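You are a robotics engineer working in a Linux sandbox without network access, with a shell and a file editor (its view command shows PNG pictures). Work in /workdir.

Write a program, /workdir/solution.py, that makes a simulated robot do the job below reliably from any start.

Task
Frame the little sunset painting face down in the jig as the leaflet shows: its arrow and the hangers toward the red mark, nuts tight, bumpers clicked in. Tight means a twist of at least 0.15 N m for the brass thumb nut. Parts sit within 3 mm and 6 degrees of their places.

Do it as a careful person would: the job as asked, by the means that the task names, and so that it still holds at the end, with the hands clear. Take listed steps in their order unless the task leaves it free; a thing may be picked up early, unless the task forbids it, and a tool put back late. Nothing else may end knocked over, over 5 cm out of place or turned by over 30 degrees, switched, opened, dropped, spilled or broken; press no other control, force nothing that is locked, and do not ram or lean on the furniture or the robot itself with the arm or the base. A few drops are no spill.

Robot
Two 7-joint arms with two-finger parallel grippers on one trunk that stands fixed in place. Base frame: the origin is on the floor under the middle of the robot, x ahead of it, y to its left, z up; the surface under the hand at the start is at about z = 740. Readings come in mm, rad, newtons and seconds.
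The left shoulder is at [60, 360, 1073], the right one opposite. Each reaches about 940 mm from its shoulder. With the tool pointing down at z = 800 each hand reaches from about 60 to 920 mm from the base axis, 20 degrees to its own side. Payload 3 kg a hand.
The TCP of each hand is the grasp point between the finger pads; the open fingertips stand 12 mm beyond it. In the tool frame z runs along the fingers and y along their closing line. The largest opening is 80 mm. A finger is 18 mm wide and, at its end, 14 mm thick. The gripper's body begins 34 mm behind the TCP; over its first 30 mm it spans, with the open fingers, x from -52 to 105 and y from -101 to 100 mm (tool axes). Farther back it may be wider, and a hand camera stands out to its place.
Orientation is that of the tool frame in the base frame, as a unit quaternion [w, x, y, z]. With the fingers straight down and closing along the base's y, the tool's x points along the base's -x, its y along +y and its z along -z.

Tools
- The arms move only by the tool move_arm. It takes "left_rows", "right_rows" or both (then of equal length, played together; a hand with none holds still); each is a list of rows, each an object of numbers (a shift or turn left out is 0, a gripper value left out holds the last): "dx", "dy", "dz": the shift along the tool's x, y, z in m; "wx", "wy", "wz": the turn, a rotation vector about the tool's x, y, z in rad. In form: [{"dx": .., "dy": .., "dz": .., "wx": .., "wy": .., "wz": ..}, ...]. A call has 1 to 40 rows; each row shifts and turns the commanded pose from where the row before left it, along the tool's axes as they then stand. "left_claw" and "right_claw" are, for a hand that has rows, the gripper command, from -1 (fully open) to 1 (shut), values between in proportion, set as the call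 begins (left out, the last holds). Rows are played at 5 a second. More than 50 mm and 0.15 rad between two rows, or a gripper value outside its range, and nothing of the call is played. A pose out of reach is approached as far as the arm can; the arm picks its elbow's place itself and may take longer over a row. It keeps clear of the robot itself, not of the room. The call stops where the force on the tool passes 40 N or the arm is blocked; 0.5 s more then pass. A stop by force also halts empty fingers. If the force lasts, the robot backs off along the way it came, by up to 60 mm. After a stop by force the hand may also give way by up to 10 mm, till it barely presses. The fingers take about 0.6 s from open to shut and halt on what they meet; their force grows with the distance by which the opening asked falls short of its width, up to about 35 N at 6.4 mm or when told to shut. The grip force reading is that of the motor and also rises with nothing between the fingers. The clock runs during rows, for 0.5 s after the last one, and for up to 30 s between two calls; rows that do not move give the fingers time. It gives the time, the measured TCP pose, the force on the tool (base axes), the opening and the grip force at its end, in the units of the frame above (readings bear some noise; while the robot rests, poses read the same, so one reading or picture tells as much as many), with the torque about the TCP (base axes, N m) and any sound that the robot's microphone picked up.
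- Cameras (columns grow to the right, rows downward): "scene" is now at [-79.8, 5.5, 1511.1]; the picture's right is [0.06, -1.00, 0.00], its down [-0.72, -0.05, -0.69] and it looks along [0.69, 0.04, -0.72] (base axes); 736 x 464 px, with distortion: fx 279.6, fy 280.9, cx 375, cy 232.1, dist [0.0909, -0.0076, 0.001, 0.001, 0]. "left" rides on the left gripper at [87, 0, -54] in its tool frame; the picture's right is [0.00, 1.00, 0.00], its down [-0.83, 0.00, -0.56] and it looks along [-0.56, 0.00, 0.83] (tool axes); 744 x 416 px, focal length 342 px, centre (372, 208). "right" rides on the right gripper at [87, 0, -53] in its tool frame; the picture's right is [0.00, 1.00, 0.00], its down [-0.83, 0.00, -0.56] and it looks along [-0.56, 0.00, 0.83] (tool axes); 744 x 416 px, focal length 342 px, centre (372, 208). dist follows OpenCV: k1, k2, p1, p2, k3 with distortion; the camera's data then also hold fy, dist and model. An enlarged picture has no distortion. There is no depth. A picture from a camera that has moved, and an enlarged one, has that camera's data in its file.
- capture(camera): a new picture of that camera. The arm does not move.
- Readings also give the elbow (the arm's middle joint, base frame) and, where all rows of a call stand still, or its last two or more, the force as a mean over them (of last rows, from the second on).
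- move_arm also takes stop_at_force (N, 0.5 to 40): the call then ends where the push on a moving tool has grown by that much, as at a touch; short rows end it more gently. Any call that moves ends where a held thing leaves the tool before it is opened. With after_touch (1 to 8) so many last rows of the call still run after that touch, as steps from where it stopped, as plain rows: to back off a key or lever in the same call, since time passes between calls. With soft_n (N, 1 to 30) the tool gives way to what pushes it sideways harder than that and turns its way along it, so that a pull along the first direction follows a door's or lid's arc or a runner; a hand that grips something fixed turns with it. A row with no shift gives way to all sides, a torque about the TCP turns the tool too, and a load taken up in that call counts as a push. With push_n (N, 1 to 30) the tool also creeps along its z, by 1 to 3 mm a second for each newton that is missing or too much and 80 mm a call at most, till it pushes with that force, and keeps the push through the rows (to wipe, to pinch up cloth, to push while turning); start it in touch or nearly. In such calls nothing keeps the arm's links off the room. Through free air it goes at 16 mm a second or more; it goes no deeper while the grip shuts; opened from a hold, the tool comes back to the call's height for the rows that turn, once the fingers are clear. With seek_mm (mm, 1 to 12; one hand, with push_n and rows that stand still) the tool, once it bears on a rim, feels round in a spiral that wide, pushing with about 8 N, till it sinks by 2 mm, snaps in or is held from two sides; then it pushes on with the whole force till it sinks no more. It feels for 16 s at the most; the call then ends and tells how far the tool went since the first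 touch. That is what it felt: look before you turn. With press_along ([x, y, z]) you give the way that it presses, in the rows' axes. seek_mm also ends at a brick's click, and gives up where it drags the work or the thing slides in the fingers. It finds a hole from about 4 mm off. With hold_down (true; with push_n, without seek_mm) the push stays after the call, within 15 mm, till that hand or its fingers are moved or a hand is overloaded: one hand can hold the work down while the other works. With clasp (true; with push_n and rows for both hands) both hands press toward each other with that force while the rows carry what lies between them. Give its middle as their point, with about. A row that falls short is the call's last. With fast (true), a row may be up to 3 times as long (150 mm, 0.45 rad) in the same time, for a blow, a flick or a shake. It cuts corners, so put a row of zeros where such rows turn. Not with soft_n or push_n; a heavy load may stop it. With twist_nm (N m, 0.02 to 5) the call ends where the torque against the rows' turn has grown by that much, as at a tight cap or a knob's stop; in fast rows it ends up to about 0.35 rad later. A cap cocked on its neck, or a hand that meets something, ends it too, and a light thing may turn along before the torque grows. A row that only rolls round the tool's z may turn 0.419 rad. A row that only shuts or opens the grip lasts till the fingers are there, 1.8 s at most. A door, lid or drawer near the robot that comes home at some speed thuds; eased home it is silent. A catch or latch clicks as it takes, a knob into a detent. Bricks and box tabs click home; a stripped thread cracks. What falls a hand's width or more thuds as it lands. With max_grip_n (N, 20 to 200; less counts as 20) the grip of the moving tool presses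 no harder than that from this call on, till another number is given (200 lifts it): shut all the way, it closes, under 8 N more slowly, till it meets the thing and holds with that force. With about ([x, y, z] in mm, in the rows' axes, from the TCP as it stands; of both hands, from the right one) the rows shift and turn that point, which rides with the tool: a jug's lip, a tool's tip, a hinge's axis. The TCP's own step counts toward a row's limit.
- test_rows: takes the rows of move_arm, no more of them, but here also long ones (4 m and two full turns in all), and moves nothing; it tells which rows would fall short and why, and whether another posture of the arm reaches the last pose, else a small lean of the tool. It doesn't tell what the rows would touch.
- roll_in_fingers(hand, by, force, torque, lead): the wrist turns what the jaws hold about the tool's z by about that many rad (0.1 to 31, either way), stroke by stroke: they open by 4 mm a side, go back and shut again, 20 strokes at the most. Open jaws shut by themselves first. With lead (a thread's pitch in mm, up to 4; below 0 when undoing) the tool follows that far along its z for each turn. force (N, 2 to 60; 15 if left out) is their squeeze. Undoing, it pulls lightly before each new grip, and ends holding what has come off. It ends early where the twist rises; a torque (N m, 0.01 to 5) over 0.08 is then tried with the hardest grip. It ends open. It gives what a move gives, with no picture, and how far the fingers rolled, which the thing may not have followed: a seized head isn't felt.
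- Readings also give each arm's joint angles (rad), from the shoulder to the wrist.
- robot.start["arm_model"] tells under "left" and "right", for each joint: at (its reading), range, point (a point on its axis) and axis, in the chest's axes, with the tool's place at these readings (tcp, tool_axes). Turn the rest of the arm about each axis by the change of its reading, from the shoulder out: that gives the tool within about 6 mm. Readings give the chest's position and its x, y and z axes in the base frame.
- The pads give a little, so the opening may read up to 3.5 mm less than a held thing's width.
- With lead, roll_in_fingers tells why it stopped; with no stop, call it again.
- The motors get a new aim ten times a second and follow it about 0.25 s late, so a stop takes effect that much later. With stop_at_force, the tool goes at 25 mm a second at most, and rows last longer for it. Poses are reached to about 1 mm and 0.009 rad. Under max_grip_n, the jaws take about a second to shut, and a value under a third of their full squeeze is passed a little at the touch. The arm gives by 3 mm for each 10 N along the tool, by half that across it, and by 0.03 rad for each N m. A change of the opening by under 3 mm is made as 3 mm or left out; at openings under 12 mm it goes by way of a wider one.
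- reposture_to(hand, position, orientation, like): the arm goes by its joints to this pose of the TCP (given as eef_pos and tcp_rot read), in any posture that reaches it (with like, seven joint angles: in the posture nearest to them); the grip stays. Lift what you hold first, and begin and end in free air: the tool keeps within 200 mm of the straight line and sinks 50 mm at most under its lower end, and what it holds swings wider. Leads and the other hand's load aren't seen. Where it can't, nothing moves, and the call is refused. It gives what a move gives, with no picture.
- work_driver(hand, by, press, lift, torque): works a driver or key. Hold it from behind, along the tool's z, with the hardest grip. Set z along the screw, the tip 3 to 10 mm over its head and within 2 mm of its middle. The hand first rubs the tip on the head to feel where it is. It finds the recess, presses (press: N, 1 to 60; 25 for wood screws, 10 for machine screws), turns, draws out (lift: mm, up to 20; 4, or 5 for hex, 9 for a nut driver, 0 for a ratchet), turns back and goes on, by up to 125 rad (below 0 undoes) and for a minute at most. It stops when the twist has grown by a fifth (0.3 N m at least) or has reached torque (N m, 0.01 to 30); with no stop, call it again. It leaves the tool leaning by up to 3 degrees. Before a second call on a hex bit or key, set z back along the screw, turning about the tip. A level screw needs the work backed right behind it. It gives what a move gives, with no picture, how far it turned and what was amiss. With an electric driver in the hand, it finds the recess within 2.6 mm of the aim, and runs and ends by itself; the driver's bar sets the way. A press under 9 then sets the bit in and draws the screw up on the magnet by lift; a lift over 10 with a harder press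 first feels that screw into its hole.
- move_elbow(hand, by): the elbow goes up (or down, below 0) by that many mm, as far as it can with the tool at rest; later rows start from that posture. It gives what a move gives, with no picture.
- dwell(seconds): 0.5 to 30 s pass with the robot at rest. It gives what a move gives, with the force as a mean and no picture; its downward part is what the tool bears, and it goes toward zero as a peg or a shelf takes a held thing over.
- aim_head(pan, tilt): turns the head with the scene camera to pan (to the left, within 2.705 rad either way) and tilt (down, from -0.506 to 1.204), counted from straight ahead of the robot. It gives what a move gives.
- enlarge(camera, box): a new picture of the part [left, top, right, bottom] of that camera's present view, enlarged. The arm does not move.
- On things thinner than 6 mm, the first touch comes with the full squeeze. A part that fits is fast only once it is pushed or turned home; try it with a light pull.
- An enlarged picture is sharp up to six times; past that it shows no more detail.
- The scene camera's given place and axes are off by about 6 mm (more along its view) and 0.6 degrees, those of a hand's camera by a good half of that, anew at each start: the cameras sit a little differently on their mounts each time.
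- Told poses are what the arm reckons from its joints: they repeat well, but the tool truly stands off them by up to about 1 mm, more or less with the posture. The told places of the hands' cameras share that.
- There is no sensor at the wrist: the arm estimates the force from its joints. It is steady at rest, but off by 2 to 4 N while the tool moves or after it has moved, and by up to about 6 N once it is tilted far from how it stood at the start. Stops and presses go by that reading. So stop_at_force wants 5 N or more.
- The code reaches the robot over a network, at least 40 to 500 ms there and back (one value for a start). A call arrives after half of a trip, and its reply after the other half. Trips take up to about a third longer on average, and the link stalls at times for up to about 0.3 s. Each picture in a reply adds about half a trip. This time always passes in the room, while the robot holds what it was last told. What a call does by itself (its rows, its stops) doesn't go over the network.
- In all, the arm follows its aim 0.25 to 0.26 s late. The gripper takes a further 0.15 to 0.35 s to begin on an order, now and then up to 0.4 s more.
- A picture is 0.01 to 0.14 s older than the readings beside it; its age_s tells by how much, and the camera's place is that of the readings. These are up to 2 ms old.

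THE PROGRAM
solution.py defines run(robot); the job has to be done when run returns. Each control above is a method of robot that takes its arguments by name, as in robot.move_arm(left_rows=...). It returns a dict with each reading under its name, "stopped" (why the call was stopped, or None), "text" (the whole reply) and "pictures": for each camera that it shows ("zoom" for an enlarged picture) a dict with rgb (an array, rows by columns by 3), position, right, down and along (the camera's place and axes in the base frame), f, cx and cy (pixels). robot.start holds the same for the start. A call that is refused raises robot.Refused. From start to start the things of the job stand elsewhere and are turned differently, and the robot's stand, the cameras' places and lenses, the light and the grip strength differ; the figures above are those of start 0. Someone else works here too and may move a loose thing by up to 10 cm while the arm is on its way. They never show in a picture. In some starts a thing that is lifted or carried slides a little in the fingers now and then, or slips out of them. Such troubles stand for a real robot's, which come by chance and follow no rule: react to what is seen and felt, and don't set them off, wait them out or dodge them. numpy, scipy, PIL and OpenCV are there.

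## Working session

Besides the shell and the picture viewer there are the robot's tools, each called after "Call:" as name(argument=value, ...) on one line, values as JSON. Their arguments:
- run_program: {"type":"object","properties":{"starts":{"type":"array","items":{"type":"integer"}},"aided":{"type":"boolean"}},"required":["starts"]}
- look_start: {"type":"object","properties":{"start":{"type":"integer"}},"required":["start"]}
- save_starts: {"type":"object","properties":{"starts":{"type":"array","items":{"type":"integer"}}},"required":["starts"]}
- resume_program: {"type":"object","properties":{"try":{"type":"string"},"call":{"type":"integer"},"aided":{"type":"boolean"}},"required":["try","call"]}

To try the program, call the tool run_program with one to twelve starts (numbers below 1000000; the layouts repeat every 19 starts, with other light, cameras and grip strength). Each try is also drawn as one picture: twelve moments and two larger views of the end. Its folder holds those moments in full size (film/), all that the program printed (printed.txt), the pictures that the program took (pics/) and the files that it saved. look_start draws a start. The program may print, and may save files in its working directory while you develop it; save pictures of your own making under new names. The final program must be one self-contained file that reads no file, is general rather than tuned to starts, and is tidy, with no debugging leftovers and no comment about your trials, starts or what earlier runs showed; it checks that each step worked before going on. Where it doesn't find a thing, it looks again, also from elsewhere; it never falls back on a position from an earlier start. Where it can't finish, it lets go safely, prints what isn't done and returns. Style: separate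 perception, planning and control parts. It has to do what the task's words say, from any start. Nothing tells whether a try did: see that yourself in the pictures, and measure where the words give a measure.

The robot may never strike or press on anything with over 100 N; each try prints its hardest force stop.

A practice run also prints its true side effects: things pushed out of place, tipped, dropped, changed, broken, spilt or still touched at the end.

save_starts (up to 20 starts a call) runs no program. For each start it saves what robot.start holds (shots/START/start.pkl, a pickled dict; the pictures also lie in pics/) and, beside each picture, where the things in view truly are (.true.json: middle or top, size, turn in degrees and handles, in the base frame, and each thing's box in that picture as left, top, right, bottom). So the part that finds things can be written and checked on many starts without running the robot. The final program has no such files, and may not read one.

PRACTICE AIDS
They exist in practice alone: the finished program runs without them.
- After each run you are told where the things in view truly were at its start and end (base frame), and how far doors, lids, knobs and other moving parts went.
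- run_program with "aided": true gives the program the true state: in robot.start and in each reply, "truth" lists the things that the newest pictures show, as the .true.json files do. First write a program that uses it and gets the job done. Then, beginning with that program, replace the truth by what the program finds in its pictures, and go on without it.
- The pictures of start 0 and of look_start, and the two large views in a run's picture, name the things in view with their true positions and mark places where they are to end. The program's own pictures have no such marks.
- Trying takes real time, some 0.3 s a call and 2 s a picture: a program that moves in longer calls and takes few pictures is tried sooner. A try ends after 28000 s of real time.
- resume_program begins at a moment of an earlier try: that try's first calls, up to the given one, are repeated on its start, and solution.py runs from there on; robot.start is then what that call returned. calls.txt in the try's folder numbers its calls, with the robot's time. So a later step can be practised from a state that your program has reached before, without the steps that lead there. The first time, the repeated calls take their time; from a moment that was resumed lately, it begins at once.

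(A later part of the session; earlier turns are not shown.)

```bash
cd /workdir; for s in 172 175 178; do echo == $s; grep -n -B9 -A5 "passed its limit" runs/055_start$s/log.txt | cut -c1-190; done; echo == 176; grep -n -E "^\[|Setback|missing" runs/055_start176/log.txt | head -50 | cut -c1-170
```

```text
== 172
101-[298 d58] peg [593. -59. 747.] left lean 0 w22 -> ('peg', 1)
102-  d059_examine_peg s=0.92/0.96 [-0.4  0.6  0.  -0.   0.  -0. ]
103-  d060_examine_peg s=0.85/0.98 [-0.  -0.3 -0.  -0.   0.  -0.1]
104-  closed take 20.9
105-  d061_load_peg s=0.87/0.53 [-0.  -1.3 -0.   1.7 -0.  -0. ]
106-  d062_load_peg s=0.87/0.51 [ 0.   0.1 -0.  -0.   0.  -0. ]
107-  d063_sighted_short_bar s=0.65/0.80 [ 1.2 -0.   0.   0.  -0.   0.1]
108-  d064_sighted_drilled_bar s=0.72/0.79 [-0.6  0.4  0.   0.   0.  -0.7]
109-  feel enter True 0.31 1.7
110:STOP[321] move_arm stopped in row 3 (left hand): the force on the tool passed its limit at 40 N (the readings are from after the 
111-  feel enter False 0.21 0.4
112-  d065_sighted_short_bar s=0.63/0.88 [ 0.8 -0.4 -0.   0.   0.   0.2]
113-  d066_sighted_drilled_bar s=0.70/0.84 [-0.3  0.1  0.   0.   0.   0. ]
114-  height ('peg', 1) 0.0
115-  feel press_home False 4.31 6.2
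== 175
32-[137 d20] peg [ 500. -520.  746.] right lean 0 w10 -> ('peg', 3)
33-  d021_examine_peg s=0.93/0.98 [ 0.4  0.4  0.  -0.   0.   0. ]
34-  d022_examine_peg s=0.91/0.88 [-0.3  0.3 -0.   0.   0.  -0. ]
35-  closed take 10.2
36-  d023_load_peg s=0.97/0.96 [-0.2  0.   0.  -0.  -1.   0.1]
37-  d024_load_peg s=0.96/0.95 [ 0.1 -0.  -0.  -0.  -0.1 -0.1]
38-  d025_sighted_short_bar s=0.73/0.72 [ 0.2 -0.9  0.  -0.  -0.   0.4]
39-  d026_sighted_hanger_bar s=0.89/0.96 [-1.3  0.  -0.  -0.  -0.   0. ]
40-  feel enter True 0.24 1.5
41:STOP[161] move_arm stopped in row 3 (right hand): the force on the tool passed its limit at 40 N (the readings are from after the
42-  feel enter False 0.14 1.4
43-  d027_sighted_short_bar s=0.72/0.85 [ 1.4 -0.4 -0.  -0.   0.   0.2]
44-  d028_sighted_hanger_bar s=0.86/0.82 [-0.3 -0.4 -0.  -0.  -0.  -0.2]
45-  height ('peg', 3) 0.0
46-  feel press_home False 3.75 9.2
--
374-  closed take 12.8
375-  d223_load_bumper s=0.85/0.94 [-1.5 -0.8  0.   0.  -0.  -0. ]
376-  d224_load_bumper s=0.92/0.98 [ 0.9  0.5  0.7  0.4 -0.8 -0. ]
377-  d225_sighted_drilled_bar s=0.98/0.99 [-0.5 -0.   0.  -0.   0.   0. ]
378-  feel enter True -0.39 -0.4
379-  feel enter True 0.21 -0.6
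380-  press clicks_home 14 13.6 786.41 
381-  press clicks_home 21 21.5 784.61 
382-  press clicks_home 28 27.1 784.61 
383:STOP[1014] move_arm stopped in row 1 (left hand): the force on the tool passed its limit at 67 N (the readings are from after the 
384-  d226_sighted_drilled_bar s=0.91/0.70 [-0.4  0.4  0.  -0.   0.   0. ]
385-  d227_seated_bumper s=0.80/0.83 [-0.  -0.1  2.4  0.5 -0.4 -0. ]
386-  d228_seated_bumper s=0.80/0.83 [-0.  -0.1 -0.6  0.4 -0.5 -0. ]
387-  d229_seated_bumper s=0.79/0.84 [-0.  -0.1 -3.6  0.4 -0.5 -0. ]
388-  height ('bumper', 1) 2.38
== 178
45-  d029_examine_peg s=0.95/0.96 [-0.1 -0.4 -0.  -0.  -0.   0.3]
46-  d030_examine_peg s=0.96/0.98 [ 0.1 -0.1  0.  -0.  -0.  -0.1]
47-  closed take 10.3
48-  d031_load_peg s=0.96/0.99 [ 0.7 -0.1  0.   0.   0.4 -0. ]
49-  d032_load_peg s=0.94/0.95 [-0.1  0.1  0.  -0.   0.2  0.2]
50-  d033_sighted_short_bar s=0.76/0.75 [ 0.4 -0.9 -0.   0.  -0.   0.6]
51-  d034_sighted_hanger_bar s=0.88/0.86 [-0.5 -0.3 -0.  -0.  -0.  -0.1]
52-  feel enter True 0.43 -0.3
53-  feel enter True 0.43 0.5
54:STOP[200] move_arm stopped in row 2 (right hand): the force on the tool passed its limit at 40 N (the readings are from after the
55-  d035_sighted_short_bar s=0.65/0.72 [-0.1  0.5 -0.  -0.   0.  -0.2]
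56-  d036_sighted_hanger_bar s=0.77/0.60 [-0.5 -0.1 -0.  -0.  -0.  -0.3]
57-  height ('peg', 3) 0.0
58-  feel press_home False 4.09 8.2
59-  press press_home 16 16.1 784.43 
== 176
1:pa100/2.0 sh78 dr76 sh75 ha70 cl79/0.12 cl70 pe85 pe84 cl69 cl68 pe81 pe77 bu85/1.0 bu85/1.0 nu73 nu70 nu66 nu66 bu45/1.12 bu45/1.0 bu42/1.0 bu44/1.7 | missing {} ['ji'
3:[47 d0] clip [592. 101. 755.] left lean 0 w14 -> (array([756., 215., 744.]), 0)
9:[64 d4] DRAG clip [642. -45. 755.] left lean 0 o0
15:[78 d6] ! [616. -21. 755.]
16:Setback: the clip is not where it was.
19:pa100/2.0 sh78 dr76 sh75 ha70 cl79/0.12 cl70 pe85 pe84 pe81 pe77 bu85/1.0 bu85/1.0 nu73 nu70 nu66 nu66 bu42/1.0 bu44/1.7 cl95 cl80 cl43 bu50/1.0 bu50/1.0 | missing {} 
20:[90 d8] DRAG clip [642. -45. 755.] right lean 0 o0
26:[104 d10] ! [618. -20. 755.]
27:Setback: the clip is not where it was.
29:pa100/2.0 sh78 dr76 sh75 ha70 cl79/0.12 cl70 pe85 pe84 pe81 pe77 bu85/1.0 bu85/1.0 nu73 nu70 nu66 nu66 bu42/1.0 bu44/1.7 cl95 cl81 bu50/1.0 | missing {} ['ji', 'le', '
30:[114 d12] clip [638. -39. 755.] left lean 0 w14 -> (array([756.,  95., 744.]), 0)
33:[120 d14] ! [639. -40. 755.]
34:Setback: something is in the way of the clip.
36:pa100/2.0 sh78 dr76 sh75 ha70 cl79/0.12 cl70 pe85 pe84 pe81 pe77 bu85/1.0 bu85/1.0 nu73 nu70 nu66 nu66 bu42/1.0 bu44/1.7 cl95 cl98 | missing {} ['ji', 'le', 'ea', 'ra'
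37:[131 d16] clip [639. -40. 755.] left lean 0 w14 -> (array([756., 100., 744.]), 0)
43:[148 d20] hanger bar [497. 395. 761.] left lean 0 w26 -> ('bar', 0)
50:[172 d25] drilled bar [580. 256. 761.] left lean 0 w26 -> ('bar', 2)
57:[196 d30] short bar [605. 320. 760.] left lean 0 w26 -> ('bar', 1)
64:[221 d35] short bar [554. 471. 761.] left lean 0 w26 -> ('bar', 3)
72:[245 d40] peg [ 499. -344.  755.] right lean 0 w10 -> ('peg', 3)
75:[252 d42] ! [ 500. -344.  755.]
76:Setback: the peg is not where it was.
78:pa100/2.0 cl79/0.12 cl70 pe85 pe84 pe81 bu85/1.0 bu85/1.0 nu73 nu70 nu66 nu66 cl95 cl89 pe78/0.16 bu49/1.0 bu43/1.10 | missing {} ['ji', 'le', 'ea', 'ra', 'bo']
79:[261 d44] peg [ 608. -194.  747.] right lean 0 w10 -> ('peg', 3)
98:[299 d54] peg [ 439. -117.  747.] right lean 0 w22 -> ('peg', 2)
117:[338 d64] peg [407. 143. 747.] left lean 0 w10 -> ('peg', 0)
136:[380 d74] peg [ 472. -264.  758.] right lean 16 w22 -> (array([ 480., -242.,  755.]), 0)
138:[385 d75] peg [ 473. -265.  755.] right lean 0 w10 -> ('peg', 1)
158:pa100/2.0 cl79/0.12 cl70 bu85/1.0 bu85/1.0 nu73 nu70 nu66 nu66 cl95 cl89 bu49/1.0 bu43/1.10 | missing {} ['ji', 'le', 'ea', 'ra', 'bo']
180:[472 d101] clip [ 557. -335.  756.] right lean 5 w14 -> ('clip', 3)
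192:[505 d108] clip [422.  -8. 743.] left lean 7 w14 -> ('clip', 1)
204:[538 d115] clip [752. 217. 743.] left lean 7 w14 -> ('clip', 0)
216:[570 d122] clip [752.  99. 743.] left lean 7 w14 -> ('clip', 2)
229:[602 d129] nut [ 615. -407.  746.] right lean 0 w22 -> ('nut', 3)
257:[684 d146] nut [ 582. -113.  746.] right lean 0 w22 -> ('nut', 2)
285:[766 d163] nut [397. -69. 746.] right lean 0 w22 -> ('nut', 0)
313:[847 d180] nut [721.  35. 746.] left lean 0 w22 -> ('nut', 1)
342:[929 d197] bumper [ 623. -321.  747.] right lean 46 w14 -> (array([ 644., -290.,  751.]), 12)
348:[948 d201] bumper [ 646. -290.  749.] right lean 0 w14 -> ('bumper', 0)
365:[978 d210] bumper [ 402. -197.  747.] left lean 46 w14 -> (array([560., 258., 750.]), 12)
371:[997 d214] bumper [561. 259. 749.] left lean 0 w14 -> ('bumper', 1)
```

```bash
cd /workdir; sed -n 366,410p runs/055_start175/log.txt | cut -c1-220; sed -n 1008,1020p runs/055_start175/calls.txt | cut -c1-400; echo; sed -n 319,324p runs/055_start172/calls.txt | cut -c1-400; grep -h -A3 "clicks_home 28" runs/04[2345]_*/log.txt runs/05[135]_*/log.txt | cut -c1-120 | head -60
```

```text
  d217_examine_bumper s=0.86/0.91 [-0.1 -0.2 -0.5 -1.8  0.2  0. ]
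  d218_examine_bumper s=0.87/0.82 [ 0.   0.1  0.  -0.   0.  -0. ]
  closed take 13.1
  d219_load_bumper s=0.82/0.90 [ 0.   0.  -0.  -0.1  0.   0. ]
  d220_examine_bumper s=0.82/0.86 [-4.2  0.   0.   0.  -0.   0. ]
[986 d220] bumper [518. 212. 748.] left lean 0 w14 -> ('bumper', 1)
  d221_examine_bumper s=0.83/0.89 [ 0.6 -0.3  0.   0.  -0.  -0. ]
  d222_examine_bumper s=0.86/0.88 [-0.1 -0.1 -0.  -0.  -0.   0. ]
  closed take 12.8
  d223_load_bumper s=0.85/0.94 [-1.5 -0.8  0.   0.  -0.  -0. ]
  d224_load_bumper s=0.92/0.98 [ 0.9  0.5  0.7  0.4 -0.8 -0. ]
  d225_sighted_drilled_bar s=0.98/0.99 [-0.5 -0.   0.  -0.   0.   0. ]
  feel enter True -0.39 -0.4
  feel enter True 0.21 -0.6
  press clicks_home 14 13.6 786.41 
  press clicks_home 21 21.5 784.61 
  press clicks_home 28 27.1 784.61 
STOP[1014] move_arm stopped in row 1 (left hand): the force on the tool passed its limit at 67 N (the readings are from after the 
  d226_sighted_drilled_bar s=0.91/0.70 [-0.4  0.4  0.  -0.   0.   0. ]
  d227_seated_bumper s=0.80/0.83 [-0.  -0.1  2.4  0.5 -0.4 -0. ]
  d228_seated_bumper s=0.80/0.83 [-0.  -0.1 -0.6  0.4 -0.5 -0. ]
  d229_seated_bumper s=0.79/0.84 [-0.  -0.1 -3.6  0.4 -0.5 -0. ]
  height ('bumper', 1) 2.38
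  feel press_home False 3.63 9.3
  press clicks_home 14 14.1 795.2 
HEARD[1029] snap
  press clicks_home 21 19.0 794.1 
  d230_sighted_drilled_bar s=0.90/0.67 [ 0.1  0.1  0.  -0.   0.  -0.2]
  d231_seated_bumper s=0.82/0.87 [-0.2 -0.1  1.5  0.5 -0.6  0. ]
  d232_seated_bumper s=0.83/0.87 [-0.1 -0.1 -1.5  0.5 -0.6 -0. ]
  d233_seated_bumper s=0.83/0.87 [-0.1 -0.1 -4.5  0.5 -0.7 -0. ]
  height ('bumper', 1) 1.49
The painting is framed.
END calls=1034 t=1795.4 real=3422 setbacks=1
1008 1756.8 s move_arm
1009 1758.0 s move_arm
1010 1759.1 s move_arm
1011 1761.4 s move_arm
1012 1763.7 s move_arm
1013 1766.0 s move_arm
1014 1767.0 s move_arm
1015 1768.7 s dwell
1016 1770.3 s move_arm
1017 1772.0 s move_arm
1018 1772.2 s enlarge
1019 1773.6 s move_arm
1020 1774.6 s reposture_to

319 540.5 s move_arm
320 541.8 s move_arm
321 542.9 s move_arm
322 544.6 s dwell
323 545.8 s move_arm
324 547.5 s move_arm
  press clicks_home 28 27.5 787.34 
  d232_sighted_drilled_bar s=0.81 [ 0.6  1.1 -0.   0.   0.  -0. ]
  d233_seated_bumper s=0.87 [ 0.3  0.1  1.4  0.1  0.8 -0. ]
  d234_seated_bumper s=0.87 [ 0.2  0.1 -1.5  0.1  0.8 -0. ]
--
  press clicks_home 28 29.0 788.31 
  d250_sighted_drilled_bar s=0.88 [-0.1  0.5  0.  -0.   0.  -0.2]
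  d251_seated_bumper s=0.86 [ 0.2 -0.   1.1 -0.1  0.8 -0. ]
  d252_seated_bumper s=0.86 [ 0.1 -0.  -1.9 -0.1  0.8 -0. ]
--
  press clicks_home 28 27.0 788.96 
  d218_sighted_drilled_bar s=0.83/0.87 [-0.2 -0.   0.  -0.   0.   0.6]
  d219_seated_bumper s=0.75/0.84 [ 0.1  0.1  1.5 -0.   0.2 -0. ]
  d220_seated_bumper s=0.74/0.84 [ 0.1  0.1 -1.4 -0.   0.2  0. ]
--
  press clicks_home 28 28.0 786.88 
  d195_sighted_drilled_bar s=0.78/0.80 [-0.3  1.1 -0.   0.   0.  -0.1]
  d196_seated_bumper s=0.87/0.96 [ 0.3  0.1  1.5 -0.1  1.   0. ]
  d197_seated_bumper s=0.87/0.95 [ 0.3  0.1 -1.5 -0.1  1.   0. ]
--
  press clicks_home 28 28.5 786.55 
  d207_sighted_drilled_bar s=0.79/0.79 [ 1.   0.7 -0.   0.   0.  -0.1]
  d208_seated_bumper s=0.88/0.96 [ 0.  -0.4  1.5  1.   0.  -0. ]
  d209_seated_bumper s=0.88/0.96 [ 0.  -0.4 -1.5  1.   0.  -0. ]
--
  press clicks_home 28 29.8 787.75 
  d231_sighted_drilled_bar s=0.87/0.68 [ 1.5  0.5  0.   0.  -0.   0.3]
  d232_seated_bumper s=0.83/0.95 [-0.1  0.6  0.6 -0.1  0.6  0. ]
  d233_seated_bumper s=0.83/0.95 [-0.1  0.5 -2.3 -0.1  0.6  0. ]
--
  press clicks_home 28 28.0 785.15 
  d222_sighted_drilled_bar s=0.78/0.70 [ 0.1  0.3 -0.   0.  -0.   0. ]
  d223_seated_bumper s=0.88/0.97 [-0.3 -0.1  2.2 -0.  -0.9 -0. ]
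  d224_seated_bumper s=0.88/0.97 [-0.2 -0.1 -0.8 -0.  -0.9 -0. ]
--
  press clicks_home 28 28.3 788.17 
  d201_sighted_drilled_bar s=0.77/0.80 [ 0.1  0.9 -0.   0.   0.   0.3]
  d202_seated_bumper s=0.88/0.96 [ 0.3  0.   1.3 -0.1  1.  -0. ]
  d203_seated_bumper s=0.88/0.96 [ 0.3  0.  -1.7 -0.1  1.  -0. ]
--
  press clicks_home 28 27.2 787.91 
  d214_sighted_drilled_bar s=0.88/0.81 [-1.   0.7  0.  -0.   0.  -0. ]
  d215_seated_bumper s=0.88/0.98 [ 0.1  0.   0.9 -0.4  0.6  0. ]
  d216_seated_bumper s=0.88/0.98 [ 0.1  0.  -2.  -0.4  0.6 -0. ]
--
  press clicks_home 28 27.1 784.61 
STOP[1014] move_arm stopped in row 1 (left hand): the force on the tool passed its limit at 67 N (the readings are from 
  d226_sighted_drilled_bar s=0.91/0.70 [-0.4  0.4  0.  -0.   0.   0. ]
  d227_seated_bumper s=0.80/0.83 [-0.  -0.1  2.4  0.5 -0.4 -0. ]
--
  press clicks_home 28 27.1 787.83 
  d207_sighted_drilled_bar s=0.89/0.69 [-0.3  0.6  0.   0.   0.  -0.3]
  d208_seated_bumper s=0.88/0.95 [ 0.3  0.   1.5 -0.   1.  -0. ]
  d209_seated_bumper s=0.88/0.95 [ 0.3  0.  -1.5 -0.   1.  -0. ]
```

```bash
cd /workdir && ls && wc -l src/*.py && diff -rq src old/src_055; ls runs | tail -15
```

```text
dev
old
pics
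runs
shots
solution.py
src
start0
survey.py
survey.txt
   115 src/a_geometry.py
   202 src/b_shapes.py
   237 src/c_parts.py
   314 src/d_fit.py
   539 src/e_detect.py
    76 src/f_kinematics.py
   158 src/g_world.py
   440 src/h_plan.py
   196 src/i_arm.py
    71 src/j_crew.py
   214 src/k_look.py
   387 src/l_skills.py
   114 src/m_job.py
  3063 total
053_start165
053_start166
054_start157
055_start167
055_start168
055_start169
055_start170
055_start171
055_start172
055_start173
055_start174
055_start175
055_start176
055_start177
055_start178
```

```bash
cd /workdir && cat src/l_skills.py
```

```text
# =============================================================================
# Control: taking parts, putting them down and building them in.
# =============================================================================

def changed_plan(plan, tool):
    """Takes note that a closer look has upset a plan. If that keeps happening, other poses are to be preferred."""
    plan.part.doubts += 1
    if plan.part.doubts > 2:
        plan.arm.mishaps.append(tool)


def take(crew, plan):
    """Picks a part up and lifts it clear. Returns False if it lies otherwise than planned for."""
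    world, arm, part, grip = crew.world, plan.arm, plan.part, plan.grip
    planned = part.pose
    crew.travel(arm, part.pose @ grip.tool)
    arm.move(rest=1, opening=plan.opening)
    examine(world, arm, part, thorough=True)
    if (distance(part.pose, planned) > 6 or angle_apart(part.pose, planned) > 12
            or not world.admits(raised(part.pose @ grip.tool, 0.5), plan.opening, part)):
        changed_plan(plan, planned @ grip.tool)
        return False
    arm.move(raised(part.pose @ grip.tool, 40), rest=2)
    examine(world, arm, part)
    tool = part.pose @ grip.tool
    drop = tool[2, 3] - arm.pose[2, 3]
    aim = raised(arm.aim, drop) @ inverse(raised(arm.pose, drop)) @ tool
    if arm.move(raised(aim, 25), aim, step=10, stop_at_force=12) and distance(arm.pose, tool) > 2.5:
        raise Setback(f"something is in the way of the {NAMES[part.shape]}", part.middle)
    offset = (inverse(arm.pose) @ tool)[:3, 3] * (1, 0, 1)
    arm.move(rest=1, opening=0)
    if abs(arm.opening + 1.2 - grip.width) > 3:
        arm.move(rest=1, opening=min(plan.opening, arm.opening + 6))
        if part.shape in LIES:
            world.refute(part)
        raise Setback(f"the fingers missed the {NAMES[part.shape]}", part.middle)
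    world.loose.remove(part)
    arm.load = Body(part.shape, shift(*offset) @ inverse(grip.tool))
    arm.lower(-70, step=20, rest=1)
    check_load(arm, arm.look(carry(arm.pose, arm.load.corners), 6))
    return True


def put_down(crew, plan):
    """Sets the load down at a free spot, and looks how it has come to lie."""
    world, arm, part = crew.world, plan.arm, plan.part
    tool = plan.goal @ plan.grip.tool
    crew.travel(arm, tool)
    arm.move(raised(tool, 25))
    if not arm.move(raised(tool, 6), step=5, stop_at_force=12):
        arm.move(tool, step=1.5, stop_at_force=12, rest=1)
    body = arm.let_go(10)
    part.pose, part.views = laid_flat(body, ground_under(body.middle, world.bodies(), world.table)).pose, []
    world.loose.append(part)
    arm.move(raised(arm.aim, 40), raised(placed(swing(tool[:3, 2], -Z) @ tool, tool[:3, 3]), 90), rest=2)
    examine(world, arm, part, thorough=True)


def unload(crew, arm):
    """Sets the load down on whatever lies under it. Returns it."""
    arm.lower(arm.pose[2, 3] - crew.world.table, step=5, stop_at_force=12)
    body = arm.let_go(20)
    arm.lower(-60, step=20)
    return body


def drag(crew, plan):
    """Draws a part along the ground, under the shut fingertips or between them."""
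    world, arm, part, planned = crew.world, plan.arm, plan.part, plan.part.pose
    crew.travel(arm, plan.tool)
    arm.move(rest=1, opening=max(30, plan.opening))
    examine(world, arm, part, thorough=True)
    if distance(part.pose, planned) > 4 or angle_apart(part.pose, planned) > 12:
        return changed_plan(plan, plan.tool)
    tool = shift(*(part.pose - planned)[:3, 3]) @ plan.tool
    arm.mishaps.append(tool)
    arm.move(raised(tool, 25), opening=plan.opening, rest=2)
    arm.move(raised(tool, 6), step=10, rest=1, stop_at_force=12)
    arm.feel_down(tool[2, 3] - (0 if plan.opening else 3))
    if plan.opening:
        arm.move(rest=1, opening=0)
    arm.move(shift(*plan.way + 1.5 * Z * bool(plan.opening)) @ arm.aim, step=4, rest=1, stop_at_force=22)
    arm.move(rest=1, opening=plan.opening)
    moved = Body(part.shape, shift(*(arm.pose - tool)[:2, 3]) @ part.pose)
    part.pose, part.views = laid_flat(moved, ground_under(moved.middle, world.bodies(part), world.table)).pose, []
    arm.lower(-80, step=20, rest=1)
    arm.move(rest=1, opening=max(30, plan.opening))
    examine(world, arm, part, thorough=True)


def hover(crew, plan, height):
    """Holds the load over its place and looks at both. Returns the tool's pose for that place."""
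    world, arm = crew.world, plan.arm
    spin = inverse(world.goal(plan.place)) @ plan.goal
    arm.move(raised(plan.goal, height) @ inverse(arm.load.pose), rest=2)
    corners = arm.load.shape.corners
    view = arm.look(np.vstack([carry(arm.pose @ arm.load.pose, corners), carry(raised(plan.goal, 6), corners)]), 14)
    check_load(arm, view)
    sight_hosts(world, view, plan.place, [Body(arm.load.shape, view.tool @ arm.load.pose)])
    plan.goal = world.goal(plan.place) @ spin
    return plan.goal @ inverse(arm.load.pose)


NUT_SPAN = 33.0  # the opening of the fingers round a nut on its stud
# For each kind of part, heights over its place: where it meets the rim, where it is surely in, where it is let go.
ENTRIES = {PEG: (13.0, 9.0, 7.0), PAINTING: (16.4, 2.5, -0.5), CLIP: (20.0, 14.5, 1.0),
           NUT: (14.3, 9.5, 6.5), BUMPER: (HOLE_DEPTH, 4.5, 3.0)}


def enter(crew, plan):
    """Brings the load into its pocket or hole, or onto its stud."""
    arm, shape = plan.arm, plan.part.shape
    rim, inside, release = ENTRIES[shape]
    crew.travel(arm, plan.goal @ inverse(arm.load.pose))
    for attempt in range(5):
        tool = hover(crew, plan, rim + 15)
        arm.move(raised(tool, rim + 4))
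        arm.settle(raised(tool, rim + 3))
        entered = arm.feel_down(tool[2, 3] + inside)
        touched = arm.pose[2, 3] - tool[2, 3]
        if not entered and attempt >= (2 if shape is PEG else 0):
            arm.wiggle(7) if shape is PAINTING else arm.press(6, seek_mm=3)
            entered = arm.pose[2, 3] - tool[2, 3] < inside + 1.5
        if entered:
            arm.feel_down(tool[2, 3] + release)
            return
        if shape is not PAINTING:
            arm.correct_load(rim - touched)
    raise Setback(f"the {NAMES[shape]} does not go into its place", plan.goal[:3, 3])


def clicks_home(arm):
    """Presses harder and harder till there is a snap. Returns whether there was one."""
    arm.link.sounds.clear()
    for force in (14, 21, 28):
        arm.press(force, rest=8)
        if any("snap" in sound or "click" in sound for sound in arm.link.sounds):
            return True
    return False


def seat(crew, plan):
    """Builds in a part other than a bar, and looks whether it is in its place."""
    world, arm, place, shape = crew.world, plan.arm, plan.place, plan.part.shape
    enter(crew, plan)
    clicked = shape is BUMPER and clicks_home(arm)
    if shape is BUMPER:
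        arm.lower(-2)
    arm.let_go()
    world.built[place] = Body(shape, plan.goal)
    arm.lower(-60 if shape is PAINTING else -35, step=12, rest=2)
    sight_part(world, arm, place, 2.0 * (shape is NUT))
    if clicked:
        world.fast.add(place)


def seat_bar(crew, plan):
    """Lays a bar into the jig and slides it against the blocks."""
    world, arm, shape = crew.world, plan.arm, plan.part.shape

    def jig_shift(view, bar):
        """How the jig seems displaced from this posture of the arm."""
        return sighted(view, world.jig, [bar, *world.bodies(world.jig)]).body.pose @ inverse(world.jig.pose)

    crew.travel(arm, plan.goal @ inverse(arm.load.pose))
    for tolerance in (2, 3, 4):
        arm.move(raised(plan.goal, 35) @ inverse(arm.load.pose), rest=2)
        view = arm.look()
        check_load(arm, view)
        tool = jig_shift(view, Body(shape, view.tool @ arm.load.pose)) @ plan.goal @ inverse(arm.load.pose)
        arm.move(raised(tool, 25))
        arm.settle(raised(tool, 24))
        arm.lower(arm.pose[2, 3] - tool[2, 3] + 1.5, step=3, stop_at_force=12)
        if arm.pose[2, 3] - tool[2, 3] < tolerance:
            break
    else:
        raise Setback(f"the {NAMES[shape]} does not go down into the jig", plan.goal[:3, 3])
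    arm.move(shift(*-2 * plan.goal[:3, 1]) @ arm.aim, step=1, rest=1)
    arm.let_go(10)
    arm.lower(-45, step=15, rest=2)
    view = arm.look()
    local = jig_shift(view, Body(shape, plan.goal))
    match = sighted(view, Body(shape, local @ plan.goal), world.bodies(), about=(0.02, 0.02, 1))
    pose = inverse(local) @ match.body.pose
    if match.credit < 0.5:
        raise Setback(f"the {NAMES[shape]} is not in its place", plan.goal[:3, 3])
    if distance(pose, plan.goal) < 1.6 and angle_apart(pose, plan.goal) < 1:
        world.built[plan.place] = Body(shape, pose)
    else:
        world.loose.append(Part(shape, pose))


@contextlib.contextmanager
def or_put_back(crew, plan):
    """If a step goes wrong with the part still in the hand, puts it back where it lay."""
    try:
        yield
    except Setback:
        plan.part.failures += 1
        plan.arm.mishaps.append(plan.part.pose @ plan.grip.tool)
        if plan.arm.load:
            plan.goal = plan.part.pose
            put_down(crew, plan)
        raise


def carry_out(crew, plan):
    """Takes a part where a plan says."""
    if isinstance(plan, Drag):
        return drag(crew, plan)
    with or_put_back(crew, plan):
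        if take(crew, plan):
            (put_down if plan.place is None else seat_bar if plan.part.shape in BARS else seat)(crew, plan)


def press_home(crew, place):
    """Presses on a peg or a bumper with the tips of the shut fingers."""
    world, body = crew.world, crew.world.built[place]
    arm, tool = plan_upright(world, crew.arms, body.middle + (body.shape.high[2] + FINGER_TIP) * Z, 0, body)
    crew.travel(arm, tool)
    arm.move(raised(tool, 30), opening=0)
    arm.move(raised(tool, 8), step=10, rest=1)
    arm.feel_down(tool[2, 3] - 4)
    if body.shape is PEG:
        arm.press(16, rest=4)
        arm.press(24, rest=6)
    clicked = body.shape is BUMPER and clicks_home(arm)
    height = arm.pose[2, 3] - (world.goal(place)[2, 3] + body.shape.high[2] + FINGER_TIP)
    arm.lower(-35, step=12)
    arm.move(rest=2, opening=40)
    sight_part(world, arm, place)
    if height > 1.8 and not clicked:
        del world.built[place]
        raise Setback(f"the {NAMES[body.shape]} does not go home", body.middle)
    world.fast.add(place)


def square_clip(crew, side, lead):
    """Turns a clip square to its bar, or past that by some degrees, by shutting the fingers on its long end."""
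    pose = crew.world.goal(("clip", side)) @ turn(Z, lead)
    tools = [pose @ grip.tool for grip in grips_from_above((21, 0, 1.5), (0, 180), 14)]
    leans = [angle_between(tool[:3, 2], -Z) for tool in tools]
    costs = np.array([arm.chain.solve(tools)[1] + leans for arm in crew.arms])
    a, t = np.unravel_index(costs.argmin(), costs.shape)
    arm, tool = crew.arms[a], tools[t]
    crew.travel(arm, tool)
    arm.move(raised(tool, 25), opening=26)
    arm.move(tool, step=8, stop_at_force=12)
    arm.move(rest=1, opening=0)
    arm.move(rest=1, opening=26)
    arm.lower(-35, step=12)


def straddle_nut(arm, seat_point, height):
    """Brings the open fingers round a nut that stands so high on its stud."""
    plumb = swing(arm.aim[:3, 2], -Z) @ arm.aim
    arm.move(placed(plumb, seat_point + max(height, 0.5) * Z), step=12, opening=NUT_SPAN)


def turn_nut(arm, seat_point, height, angle, **options):
    """Gives a nut one stroke of the wrist. Returns why that was stopped, or None."""
    straddle_nut(arm, seat_point, height)
    arm.move(rest=1, opening=0)
    if abs(arm.opening - 20) > 3:
        arm.move(rest=1, opening=NUT_SPAN)
        raise Setback("the fingers missed the nut", seat_point)
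    stopped = arm.roll(angle, **options)
    arm.move(rest=1, opening=NUT_SPAN)
    return stopped


def run_down(arm, seat_point, height):
    """Screws a nut down from a height. Returns whether it came to hold well over the twist asked for."""
    stroke = 5.2
    for _ in range(math.ceil(max(height, 0) / 0.65) + 2):
        arm.roll(arm.roll_room()[0] + 0.35)
        if turn_nut(arm, seat_point, height, stroke, twist_nm=0.35):
            break
        height -= THREAD_PITCH * stroke / (2 * math.pi)
    arm.roll(arm.roll_room().mean())
    for torque in (0.3, 0.3, 0.3, 0.25, 0.2):
        straddle_nut(arm, seat_point, height)
        height -= 1.5
        if arm.screw(torque):
            return True
    return False


def slacken(arm, seat_point):
    """Undoes a nut by half a turn, which frees its clip."""
    arm.roll(arm.roll_room().mean() + math.pi / 2)
    turn_nut(arm, seat_point, 0.0, -math.pi, step=0.2, rest=1)
    arm.lower(-35, step=12)


def tighten(crew, place):
    """Tightens a nut, with its clip square to the bar. A clip that turns along is set against that turn first."""
    world, side, grip = crew.world, place[1], (3.5 + FINGER_TIP) * Z
    arm, tool = plan_upright(world, crew.arms, world.built[place].pose[:3, 3] + grip, NUT_SPAN, world.built[place])

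    def inspect(height):
        """How high the nut stands, and how far its clip is turned."""
        crew.travel(arm, tool)
        arm.move(raised(tool, 35), opening=NUT_SPAN, rest=2)
        return sight_part(world, arm, place, height), sight_skew(world, arm, side)

    height, skew = inspect(world.built[place].pose[2, 3] - world.goal(place)[2, 3] - 2)
    for tolerance in (4, 4, 4.5, 5, 5.5):
        if abs(skew) > 3:
            clamped = height < 1.2
            if clamped:
                slacken(arm, world.goal(place)[:3, 3] + grip)
            square_clip(crew, side, 2.5 * (clamped and skew < 0))
            height, skew = inspect(height - 2)
        tight = run_down(arm, world.goal(place)[:3, 3] + grip, height)
        arm.lower(-35, step=12, opening=NUT_SPAN)
        height, skew = inspect(-1)
        if abs(skew) < tolerance:
            break
    else:
        raise Setback("the clip is not square yet")
    if height > 2.2 or not tight:
        raise Setback("the nut is not tight yet")
    world.fast.add(place)


def sight_painting(world, arm, painting):
    """Brings the pose of the painting on its rack up to date."""
    view = arm.look()
    match = fit(painting, [view], (4, 3, 2, 1.5, 1), lying(painting.pose, 0.1), world.screens(painting))
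    if match.support < 0.4:
        world.loose.remove(painting)
        raise Setback("the painting is not where it was", painting.middle)
    painting.pose = match.body.pose


def hook_painting(crew, arm, painting, aside):
    """Lifts the painting off its rack by its end."""
    world = crew.world
    crew.travel(arm, raised(hook_path(painting, aside)[0], 60))
    arm.move(rest=1, opening=80)
    for height in (40, 0):
        arm.move(raised(hook_path(painting, aside)[0], height), step=20, rest=2)
        sight_painting(world, arm, painting)
    path = hook_path(painting, aside)
    if arm.move(*path[:3], step=6, rest=1, stop_at_force=12):
        arm.move(path[1], path[0], step=10)
        raise Setback("something is in the way under the painting", painting.middle)
    arm.move(*path[3:], step=8)
    arm.move(rest=2, opening=0)
    if abs(arm.opening - PAINTING_THICKNESS) > 3:
        arm.move(rest=1, opening=80)
        arm.move(*path[::-1], step=8)
        raise Setback("the fingers missed the painting", painting.middle)
    world.loose.remove(painting)
    arm.load = Body(PAINTING, placed(np.round(inverse(path[-1]) @ painting.pose), (0, 8, 80)))
    arm.load.pose[0, 3] = (inverse(path[-1]) @ painting.pose)[0, 3]
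    arm.lower(-120, step=20, rest=1)


def hand_over(crew, giver):
    """Turns the painting over and passes it to the other hand. Returns the grip of that hand."""
    taker = crew.other(giver)
    pose, grip = plan_handover(crew.world, giver, taker)
    crew.swing(giver, pose)
    tool = giver.pose @ giver.load.pose @ grip.tool
    crew.travel(taker, tool @ shift(z=-100), alone=False)
    taker.move(rest=1, opening=40)
    for back in (45, 0):
        match = held_out(taker.look(), Body(PAINTING, giver.pose @ giver.load.pose), giver.pose)
        giver.check_hold(None)
        if match.support > 0.5:
            giver.load.pose, tool = inverse(giver.pose) @ match.body.pose, match.body.pose @ grip.tool
        blocked = taker.move(tool @ shift(z=-back), step=15, rest=2, stop_at_force=12)
    offset = (inverse(taker.pose) @ tool)[:3, 3] * (1, 0, 1)
    if not blocked or distance(taker.pose, tool) < 2.5:
        taker.move(rest=1, opening=0)
    if abs(taker.opening + 1 - CROSSBAR) > 3:
        taker.move(rest=1, opening=40)
        taker.move(taker.aim @ shift(z=-100))
        raise Setback("the other hand missed the painting")
    taker.load = Body(PAINTING, shift(*offset) @ inverse(grip.tool))
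    giver.let_go(35)
    giver.move(giver.aim @ shift(z=-120), step=25)
    return grip
```

```bash
cd /workdir && cat src/i_arm.py && cat src/m_job.py
```

```text
# =============================================================================
# Control: the robot and its arms.
# =============================================================================

class Link:
    """The robot with its newest readings."""

    def __init__(self, robot):
        self.robot = robot
        self.readings = dict(robot.start)
        self.sounds = []

    def call(self, control, **arguments):
        reply = getattr(self.robot, control)(**arguments)
        self.readings.update(reply)
        self.sounds += [reply["heard"]] if reply.get("heard") else []
        return reply


class Arm:
    """One arm with its gripper and camera."""

    ROW_MM, ROW_DEGREES = 45.0, 8.0
    STICKING = np.array([1, 1, 1, 1, 4, 4, 5]) * 1e-3  # about how far each joint lags by friction, in rad

    def __init__(self, link, side):
        self.link, self.side = link, side
        start = link.readings
        self.chain = Chain(start["arm_model"][side], from_axes(*start["chest axes"], start["chest position"]))
        self.mount = Mount()
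        self.lens = start["pictures"][side]
        self.bias = np.zeros(3)  # from the told place of the tool to where its camera finds it
        self.aim = self.pose     # the pose last commanded
        self.load = None         # the thing held, with its pose in the tool's frame
        self.parked = False
        self.settled = False     # whether the gap between aim and pose is known for the present posture
        self.mishaps = []        # the poses of grips that came to nothing

    def reading(self, name):
        return np.array(self.link.readings[f"{self.side}_{name}"])

    @property
    def pose(self):
        pose = shift(*self.reading("eef_pos") + self.bias)
        pose[:3, :3] = Rotation.from_quat(np.roll(self.reading("tcp_rot"), -1)).as_matrix()
        return pose

    @property
    def joints(self):
        return self.reading("joint angles")

    @property
    def opening(self):
        return float(self.reading("grip_width"))

    def rows_through(self, poses, step):
        rows, last = [], self.aim
        for pose in poses:
            whole = step_of(inverse(last) @ pose)
            count = max(1, math.ceil(max(np.linalg.norm(whole[:3]) / step,
                                         math.degrees(np.linalg.norm(whole[3:])) / self.ROW_DEGREES) - 1e-6))
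            stops = [last @ nudge(whole * k / count) for k in range(count + 1)]
            rows += [step_of(inverse(a) @ b) for a, b in zip(stops, stops[1:])]
            last = pose
        names, scales = ("dx", "dy", "dz", "wx", "wy", "wz"), (1e-3,) * 3 + (1,) * 3
        return [dict(zip(names, (row * scales).tolist())) for row in rows]

    def move(self, *poses, step=ROW_MM, opening=None, rest=0, **options):
        """Goes straight through poses and stands still for some rows. Returns why it was stopped, or None."""
        rows = self.rows_through(poses, step) + [{"dz": 0.0}] * rest
        if opening is not None:
            options[f"{self.side}_claw"] = float(np.clip(1 - opening / 40, -1, 1))
        stopped = None
        while rows and not stopped:
            stopped = self.link.call("move_arm", **{f"{self.side}_rows": rows[:40]}, **options)["stopped"]
            rows = rows[40:]
        self.aim = poses[-1] if poses else self.aim
        if stopped or "push_n" in options or distance(self.aim, self.pose) > 6 or angle_apart(self.aim, self.pose) > 3:
            self.aim = self.pose
        self.check_hold(stopped)
        return stopped

    def check_hold(self, stopped):
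        """Notices when the load has left the fingers."""
        if self.load and stopped:
            self.link.call("dwell", seconds=1.0)
        if self.load and self.opening < 2.5:
            lost, self.load = Body(self.load.shape, self.pose @ self.load.pose), None
            raise Setback(f"the {NAMES[lost.shape]} slipped out of the fingers", lost.middle)

    def correct_load(self, height):
        """Takes note that the load hangs higher than thought, as a touch has shown."""
        self.load.pose = inverse(self.pose) @ raised(self.pose @ self.load.pose, np.clip(height, -4, 4))

    def let_go(self, spare=8.0):
        """Opens the fingers a little. Returns the body that they held."""
        body, self.load = Body(self.load.shape, self.pose @ self.load.pose), None
        self.move(rest=1, opening=self.opening + 1 + spare)
        return body

    def swing_to(self, joints, pose=None, splits=2):
        """Goes to a posture, in several legs if the robot refuses to in one. Returns whether it got there."""
        pose = self.chain.forward(joints)[0][0] if pose is None else pose
        quaternion = np.roll(Rotation.from_matrix(pose[:3, :3]).as_quat(), 1)
        try:
            reply = self.link.call("reposture_to", hand=self.side, position=(pose[:3, 3] - self.bias).tolist(),
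                                   orientation=quaternion.tolist(), like=joints.tolist())
        except self.link.robot.Refused:
            return (splits > 0 and self.swing_to((self.joints + joints) / 2, None, splits - 1)
                    and self.swing_to(joints, pose, splits - 1))
        self.aim, self.settled = self.pose, False
        self.check_hold(reply["stopped"])
        return not reply["stopped"] and distance(self.aim, pose) < 10

    def settle(self, pose, within=0.25, rounds=4):
        """Goes to a pose as exactly as it can. A dying wiggle frees the joints from their friction."""
        _, points, axes = self.chain.forward(self.joints)
        slopes = np.c_[np.cross(axes[0], self.pose[:3, 3] - points[0]) / 300, axes[0]].T
        swings = np.array(list(itertools.product((-1, 1), repeat=7))) * self.STICKING
        own = swings @ (np.linalg.pinv(slopes) @ slopes)
        twist = slopes @ own[np.argmax(np.min(np.abs(own) / self.STICKING, axis=1))]
        twist = (twist.reshape(2, 3) * [[300], [1]] @ pose[:3, :3]).ravel()
        aim = pose @ inverse(self.pose) @ self.aim if self.settled else pose
        for _ in range(rounds):
            self.move(aim, *(aim @ nudge(twist * 2.5 * (-0.8) ** k) for k in range(10)), aim, rest=1)
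            error = step_of(inverse(self.pose) @ pose)
            if np.linalg.norm((pose[:3, :3] @ error[:3])[:2]) < within and np.linalg.norm(error[3:]) < within / 50:
                break
            aim = self.aim @ nudge(error * (1, 1, 1, 0.6, 0.6, 0.6))
        self.settled = True

    def lower(self, depth, **options):
        """Goes straight down from where the tool was last told to be."""
        return self.move(raised(self.aim, -depth), **options)

    def roll(self, angle, step=0.4, rest=0, **options):
        """Turns the tool about its z by an angle in rad. Returns why it was stopped, or None."""
        count = max(1, math.ceil(abs(angle) / step))
        rows = [{"wz": angle / count}] * count + [{"wz": 0.0}] * rest
        stopped = self.link.call("move_arm", **{f"{self.side}_rows": rows}, **options)["stopped"]
        self.aim = self.pose if stopped else self.aim @ turn(Z, math.degrees(angle))
        return stopped

    def screw(self, torque):
        """Turns a nut on between the fingers. Returns whether its twist rose to the torque."""
        reply = self.link.call("roll_in_fingers", hand=self.side, by=12, lead=THREAD_PITCH, force=30, torque=torque)
        self.aim = self.pose
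        return "torque asked" in (reply["stopped"] or "")

    def roll_room(self):
        """How far the wrist can roll backward and forward, in rad."""
        sense = np.sign(self.chain.forward(self.joints)[2][0, 6] @ self.pose[:3, 2])
        return np.sort(sense * (self.chain.limits[6] - self.joints[6]))

    def feel_down(self, level):
        """Goes down to a height in short stages. Returns whether it got there without meeting anything."""
        while self.pose[2, 3] > level + 0.7:
            stopped = self.lower(min(2.5, self.pose[2, 3] - level), step=1.5, rest=1)
            if stopped or self.pose[2, 3] - self.aim[2, 3] > 2.2:
                return False
        return True

    def press(self, force, rest=3, **options):
        """Creeps straight down till the tool pushes with a force."""
        return self.move(rest=rest, push_n=force, press_along=(-self.pose[2, :3]).tolist(), **options)

    def wiggle(self, force):
        """Pushes down with a force while the tool circles a little, and rolls to and fro."""
        here, turns = self.pose, np.linspace(0, 4 * math.pi, 24)
        poses = [shift(*(1 + a / 8) * np.array([math.cos(a), math.sin(a), 0])) @ here @ turn(Z, 0.6 * math.sin(2.5 * a))
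                 for a in turns]
        self.aim = here
        self.move(*poses, here, rest=8, push_n=force, press_along=(-here[2, :3]).tolist())

    def look(self, points=None, margin=0.0):
        """A picture from the hand's camera: all of it, or enlarged to show points with a margin in mm."""
        if points is None:
            picture = self.link.call("capture", camera=self.side)["pictures"][self.side]
        else:
            picture = self.link.call("enlarge", camera=self.side, box=self.box(points, margin))["pictures"]["zoom"]
        view = View(picture, self.mount, self.opening)
        change = view.tool[:3, 3] - self.pose[:3, 3]
        self.bias, self.aim = self.bias + change, shift(*change) @ self.aim
        return view

    def box(self, points, margin):
        size = np.array(self.lens["rgb"].shape[1::-1], float)
        local = carry(inverse(self.pose @ inverse(self.mount.tool) @ self.mount.correction), points)
        scale = self.lens["f"] / np.maximum(local[:, 2:], 20)
        pixels = local[:, :2] * scale + (self.lens["cx"], self.lens["cy"])
        low, high = np.clip([(pixels - margin * scale).min(0), (pixels + margin * scale).max(0)], 0, size)
        half = size * np.clip(np.max((high - low) / size), 1 / 6, 1) / 2
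        middle = np.clip((low + high) / 2, half, size - half)
        return np.clip([middle - half, middle + half], 0, size).ravel().tolist()


# =============================================================================
# The job.
# =============================================================================

class Stuck(Exception):
    """The job cannot be taken any further."""


def lift_painting(crew, painting):
    """Takes the painting off its rack, once nothing is in the way there or in the frame."""
    world = crew.world
    hook = plan_hook(world, crew.arms, painting)
    if hook is None:
        raise Setback("no finger gets under the painting", painting.middle)
    arm, aside, in_the_way = hook
    if in_the_way:
        return carry_out(crew, plan_for(world, crew.arms, in_the_way))
    rescan(crew, world.jig.pose[:3, 3], 130.0)
    if not world.strays() and painting in world.loose:
        hook_painting(crew, arm, painting, aside)


def frame_painting(crew, giver):
    """Turns over the painting that a hand holds by its end, and lays it into the frame."""
    world, place = crew.world, ("painting", 0)
    grip = hand_over(crew, giver)
    plan = Plan(Part(PAINTING, world.goal(place)), crew.other(giver), grip, CROSSBAR, place, world.goal(place))
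    with or_put_back(crew, plan):
        seat(crew, plan)


def advance(crew):
    """Does the next thing that is due. Returns False when nothing is left to do."""
    world, arms = crew.world, crew.arms
    for arm in arms:
        if arm.load:
            frame_painting(crew, arm)
            return True
    for place, body in world.built.items():
        if body.shape in PROUD and place not in world.fast:
            (tighten if body.shape is NUT else press_home)(crew, place)
            return True
    if world.step() is None:
        return False
    shape, places = world.step()
    parts = [part for part in world.loose if part.certain and part.shape is shape]
    if shape not in LIES and world.strays():
        carry_out(crew, plan_for(world, arms, world.strays()))
    elif not parts:
        if not search(crew, shape):
            raise Stuck(f"no {NAMES[shape]} is to be found")
    elif shape is PAINTING and not upright(parts[0]):
        lift_painting(crew, parts[0])
    else:
        carry_out(crew, plan_for(world, arms, parts, places))
    return True


def recover(crew, point):
    """After a setback: empties the hands, but for the painting held by its end, and looks round a point."""
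    for arm in crew.arms:
        if arm.load and not (arm.load.shape is PAINTING and abs(arm.load.pose[1, 2]) > 0.7):
            point = unload(crew, arm).middle
    if point is not None and not any(arm.load for arm in crew.arms):
        rescan(crew, point)


def build(crew):
    """Goes through the leaflet. After a setback it looks again, and goes on from what it finds."""
    setbacks, pending = 0, None
    for _ in range(200):
        try:
            if pending:
                pending, point = None, pending.point
                recover(crew, point)
            if not advance(crew):
                return
        except Setback as setback:
            print(f"Setback: {setback}.")
            setbacks, pending = setbacks + 1, setback
            if setbacks > 30:
                raise Stuck(setback) from setback
    raise Stuck("it takes too many moves")


def withdraw(crew):
    """Sets down whatever is still held, and takes both hands clear."""
    for arm in crew.arms:
        with contextlib.suppress(Setback, crew.link.robot.Refused):
            if arm.load:
                unload(crew, arm)
            crew.park(arm)


def undone(world):
    """What the job still lacks."""
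    lacks = [(shape, place, world is not None and place in world.built) for shape, places in STEPS for place in places]
    counts = collections.Counter(f"{NAMES[shape]} not {'fast' if built else 'in place'}"
                                 for shape, place, built in lacks
                                 if not built or shape in PROUD and place not in world.fast)
    return [f"{lack} ({count})" for lack, count in counts.items()]


def run(robot):
    crew = Crew(robot)
    try:
        survey(crew)
        build(crew)
    except (Setback, Stuck, robot.Refused) as reason:
        print(f"Stopped: {reason}.")
    finally:
        withdraw(crew)
    lacks = undone(crew.world)
    print("Not done: " + ", ".join(lacks) + "." if lacks else "The painting is framed.")
```

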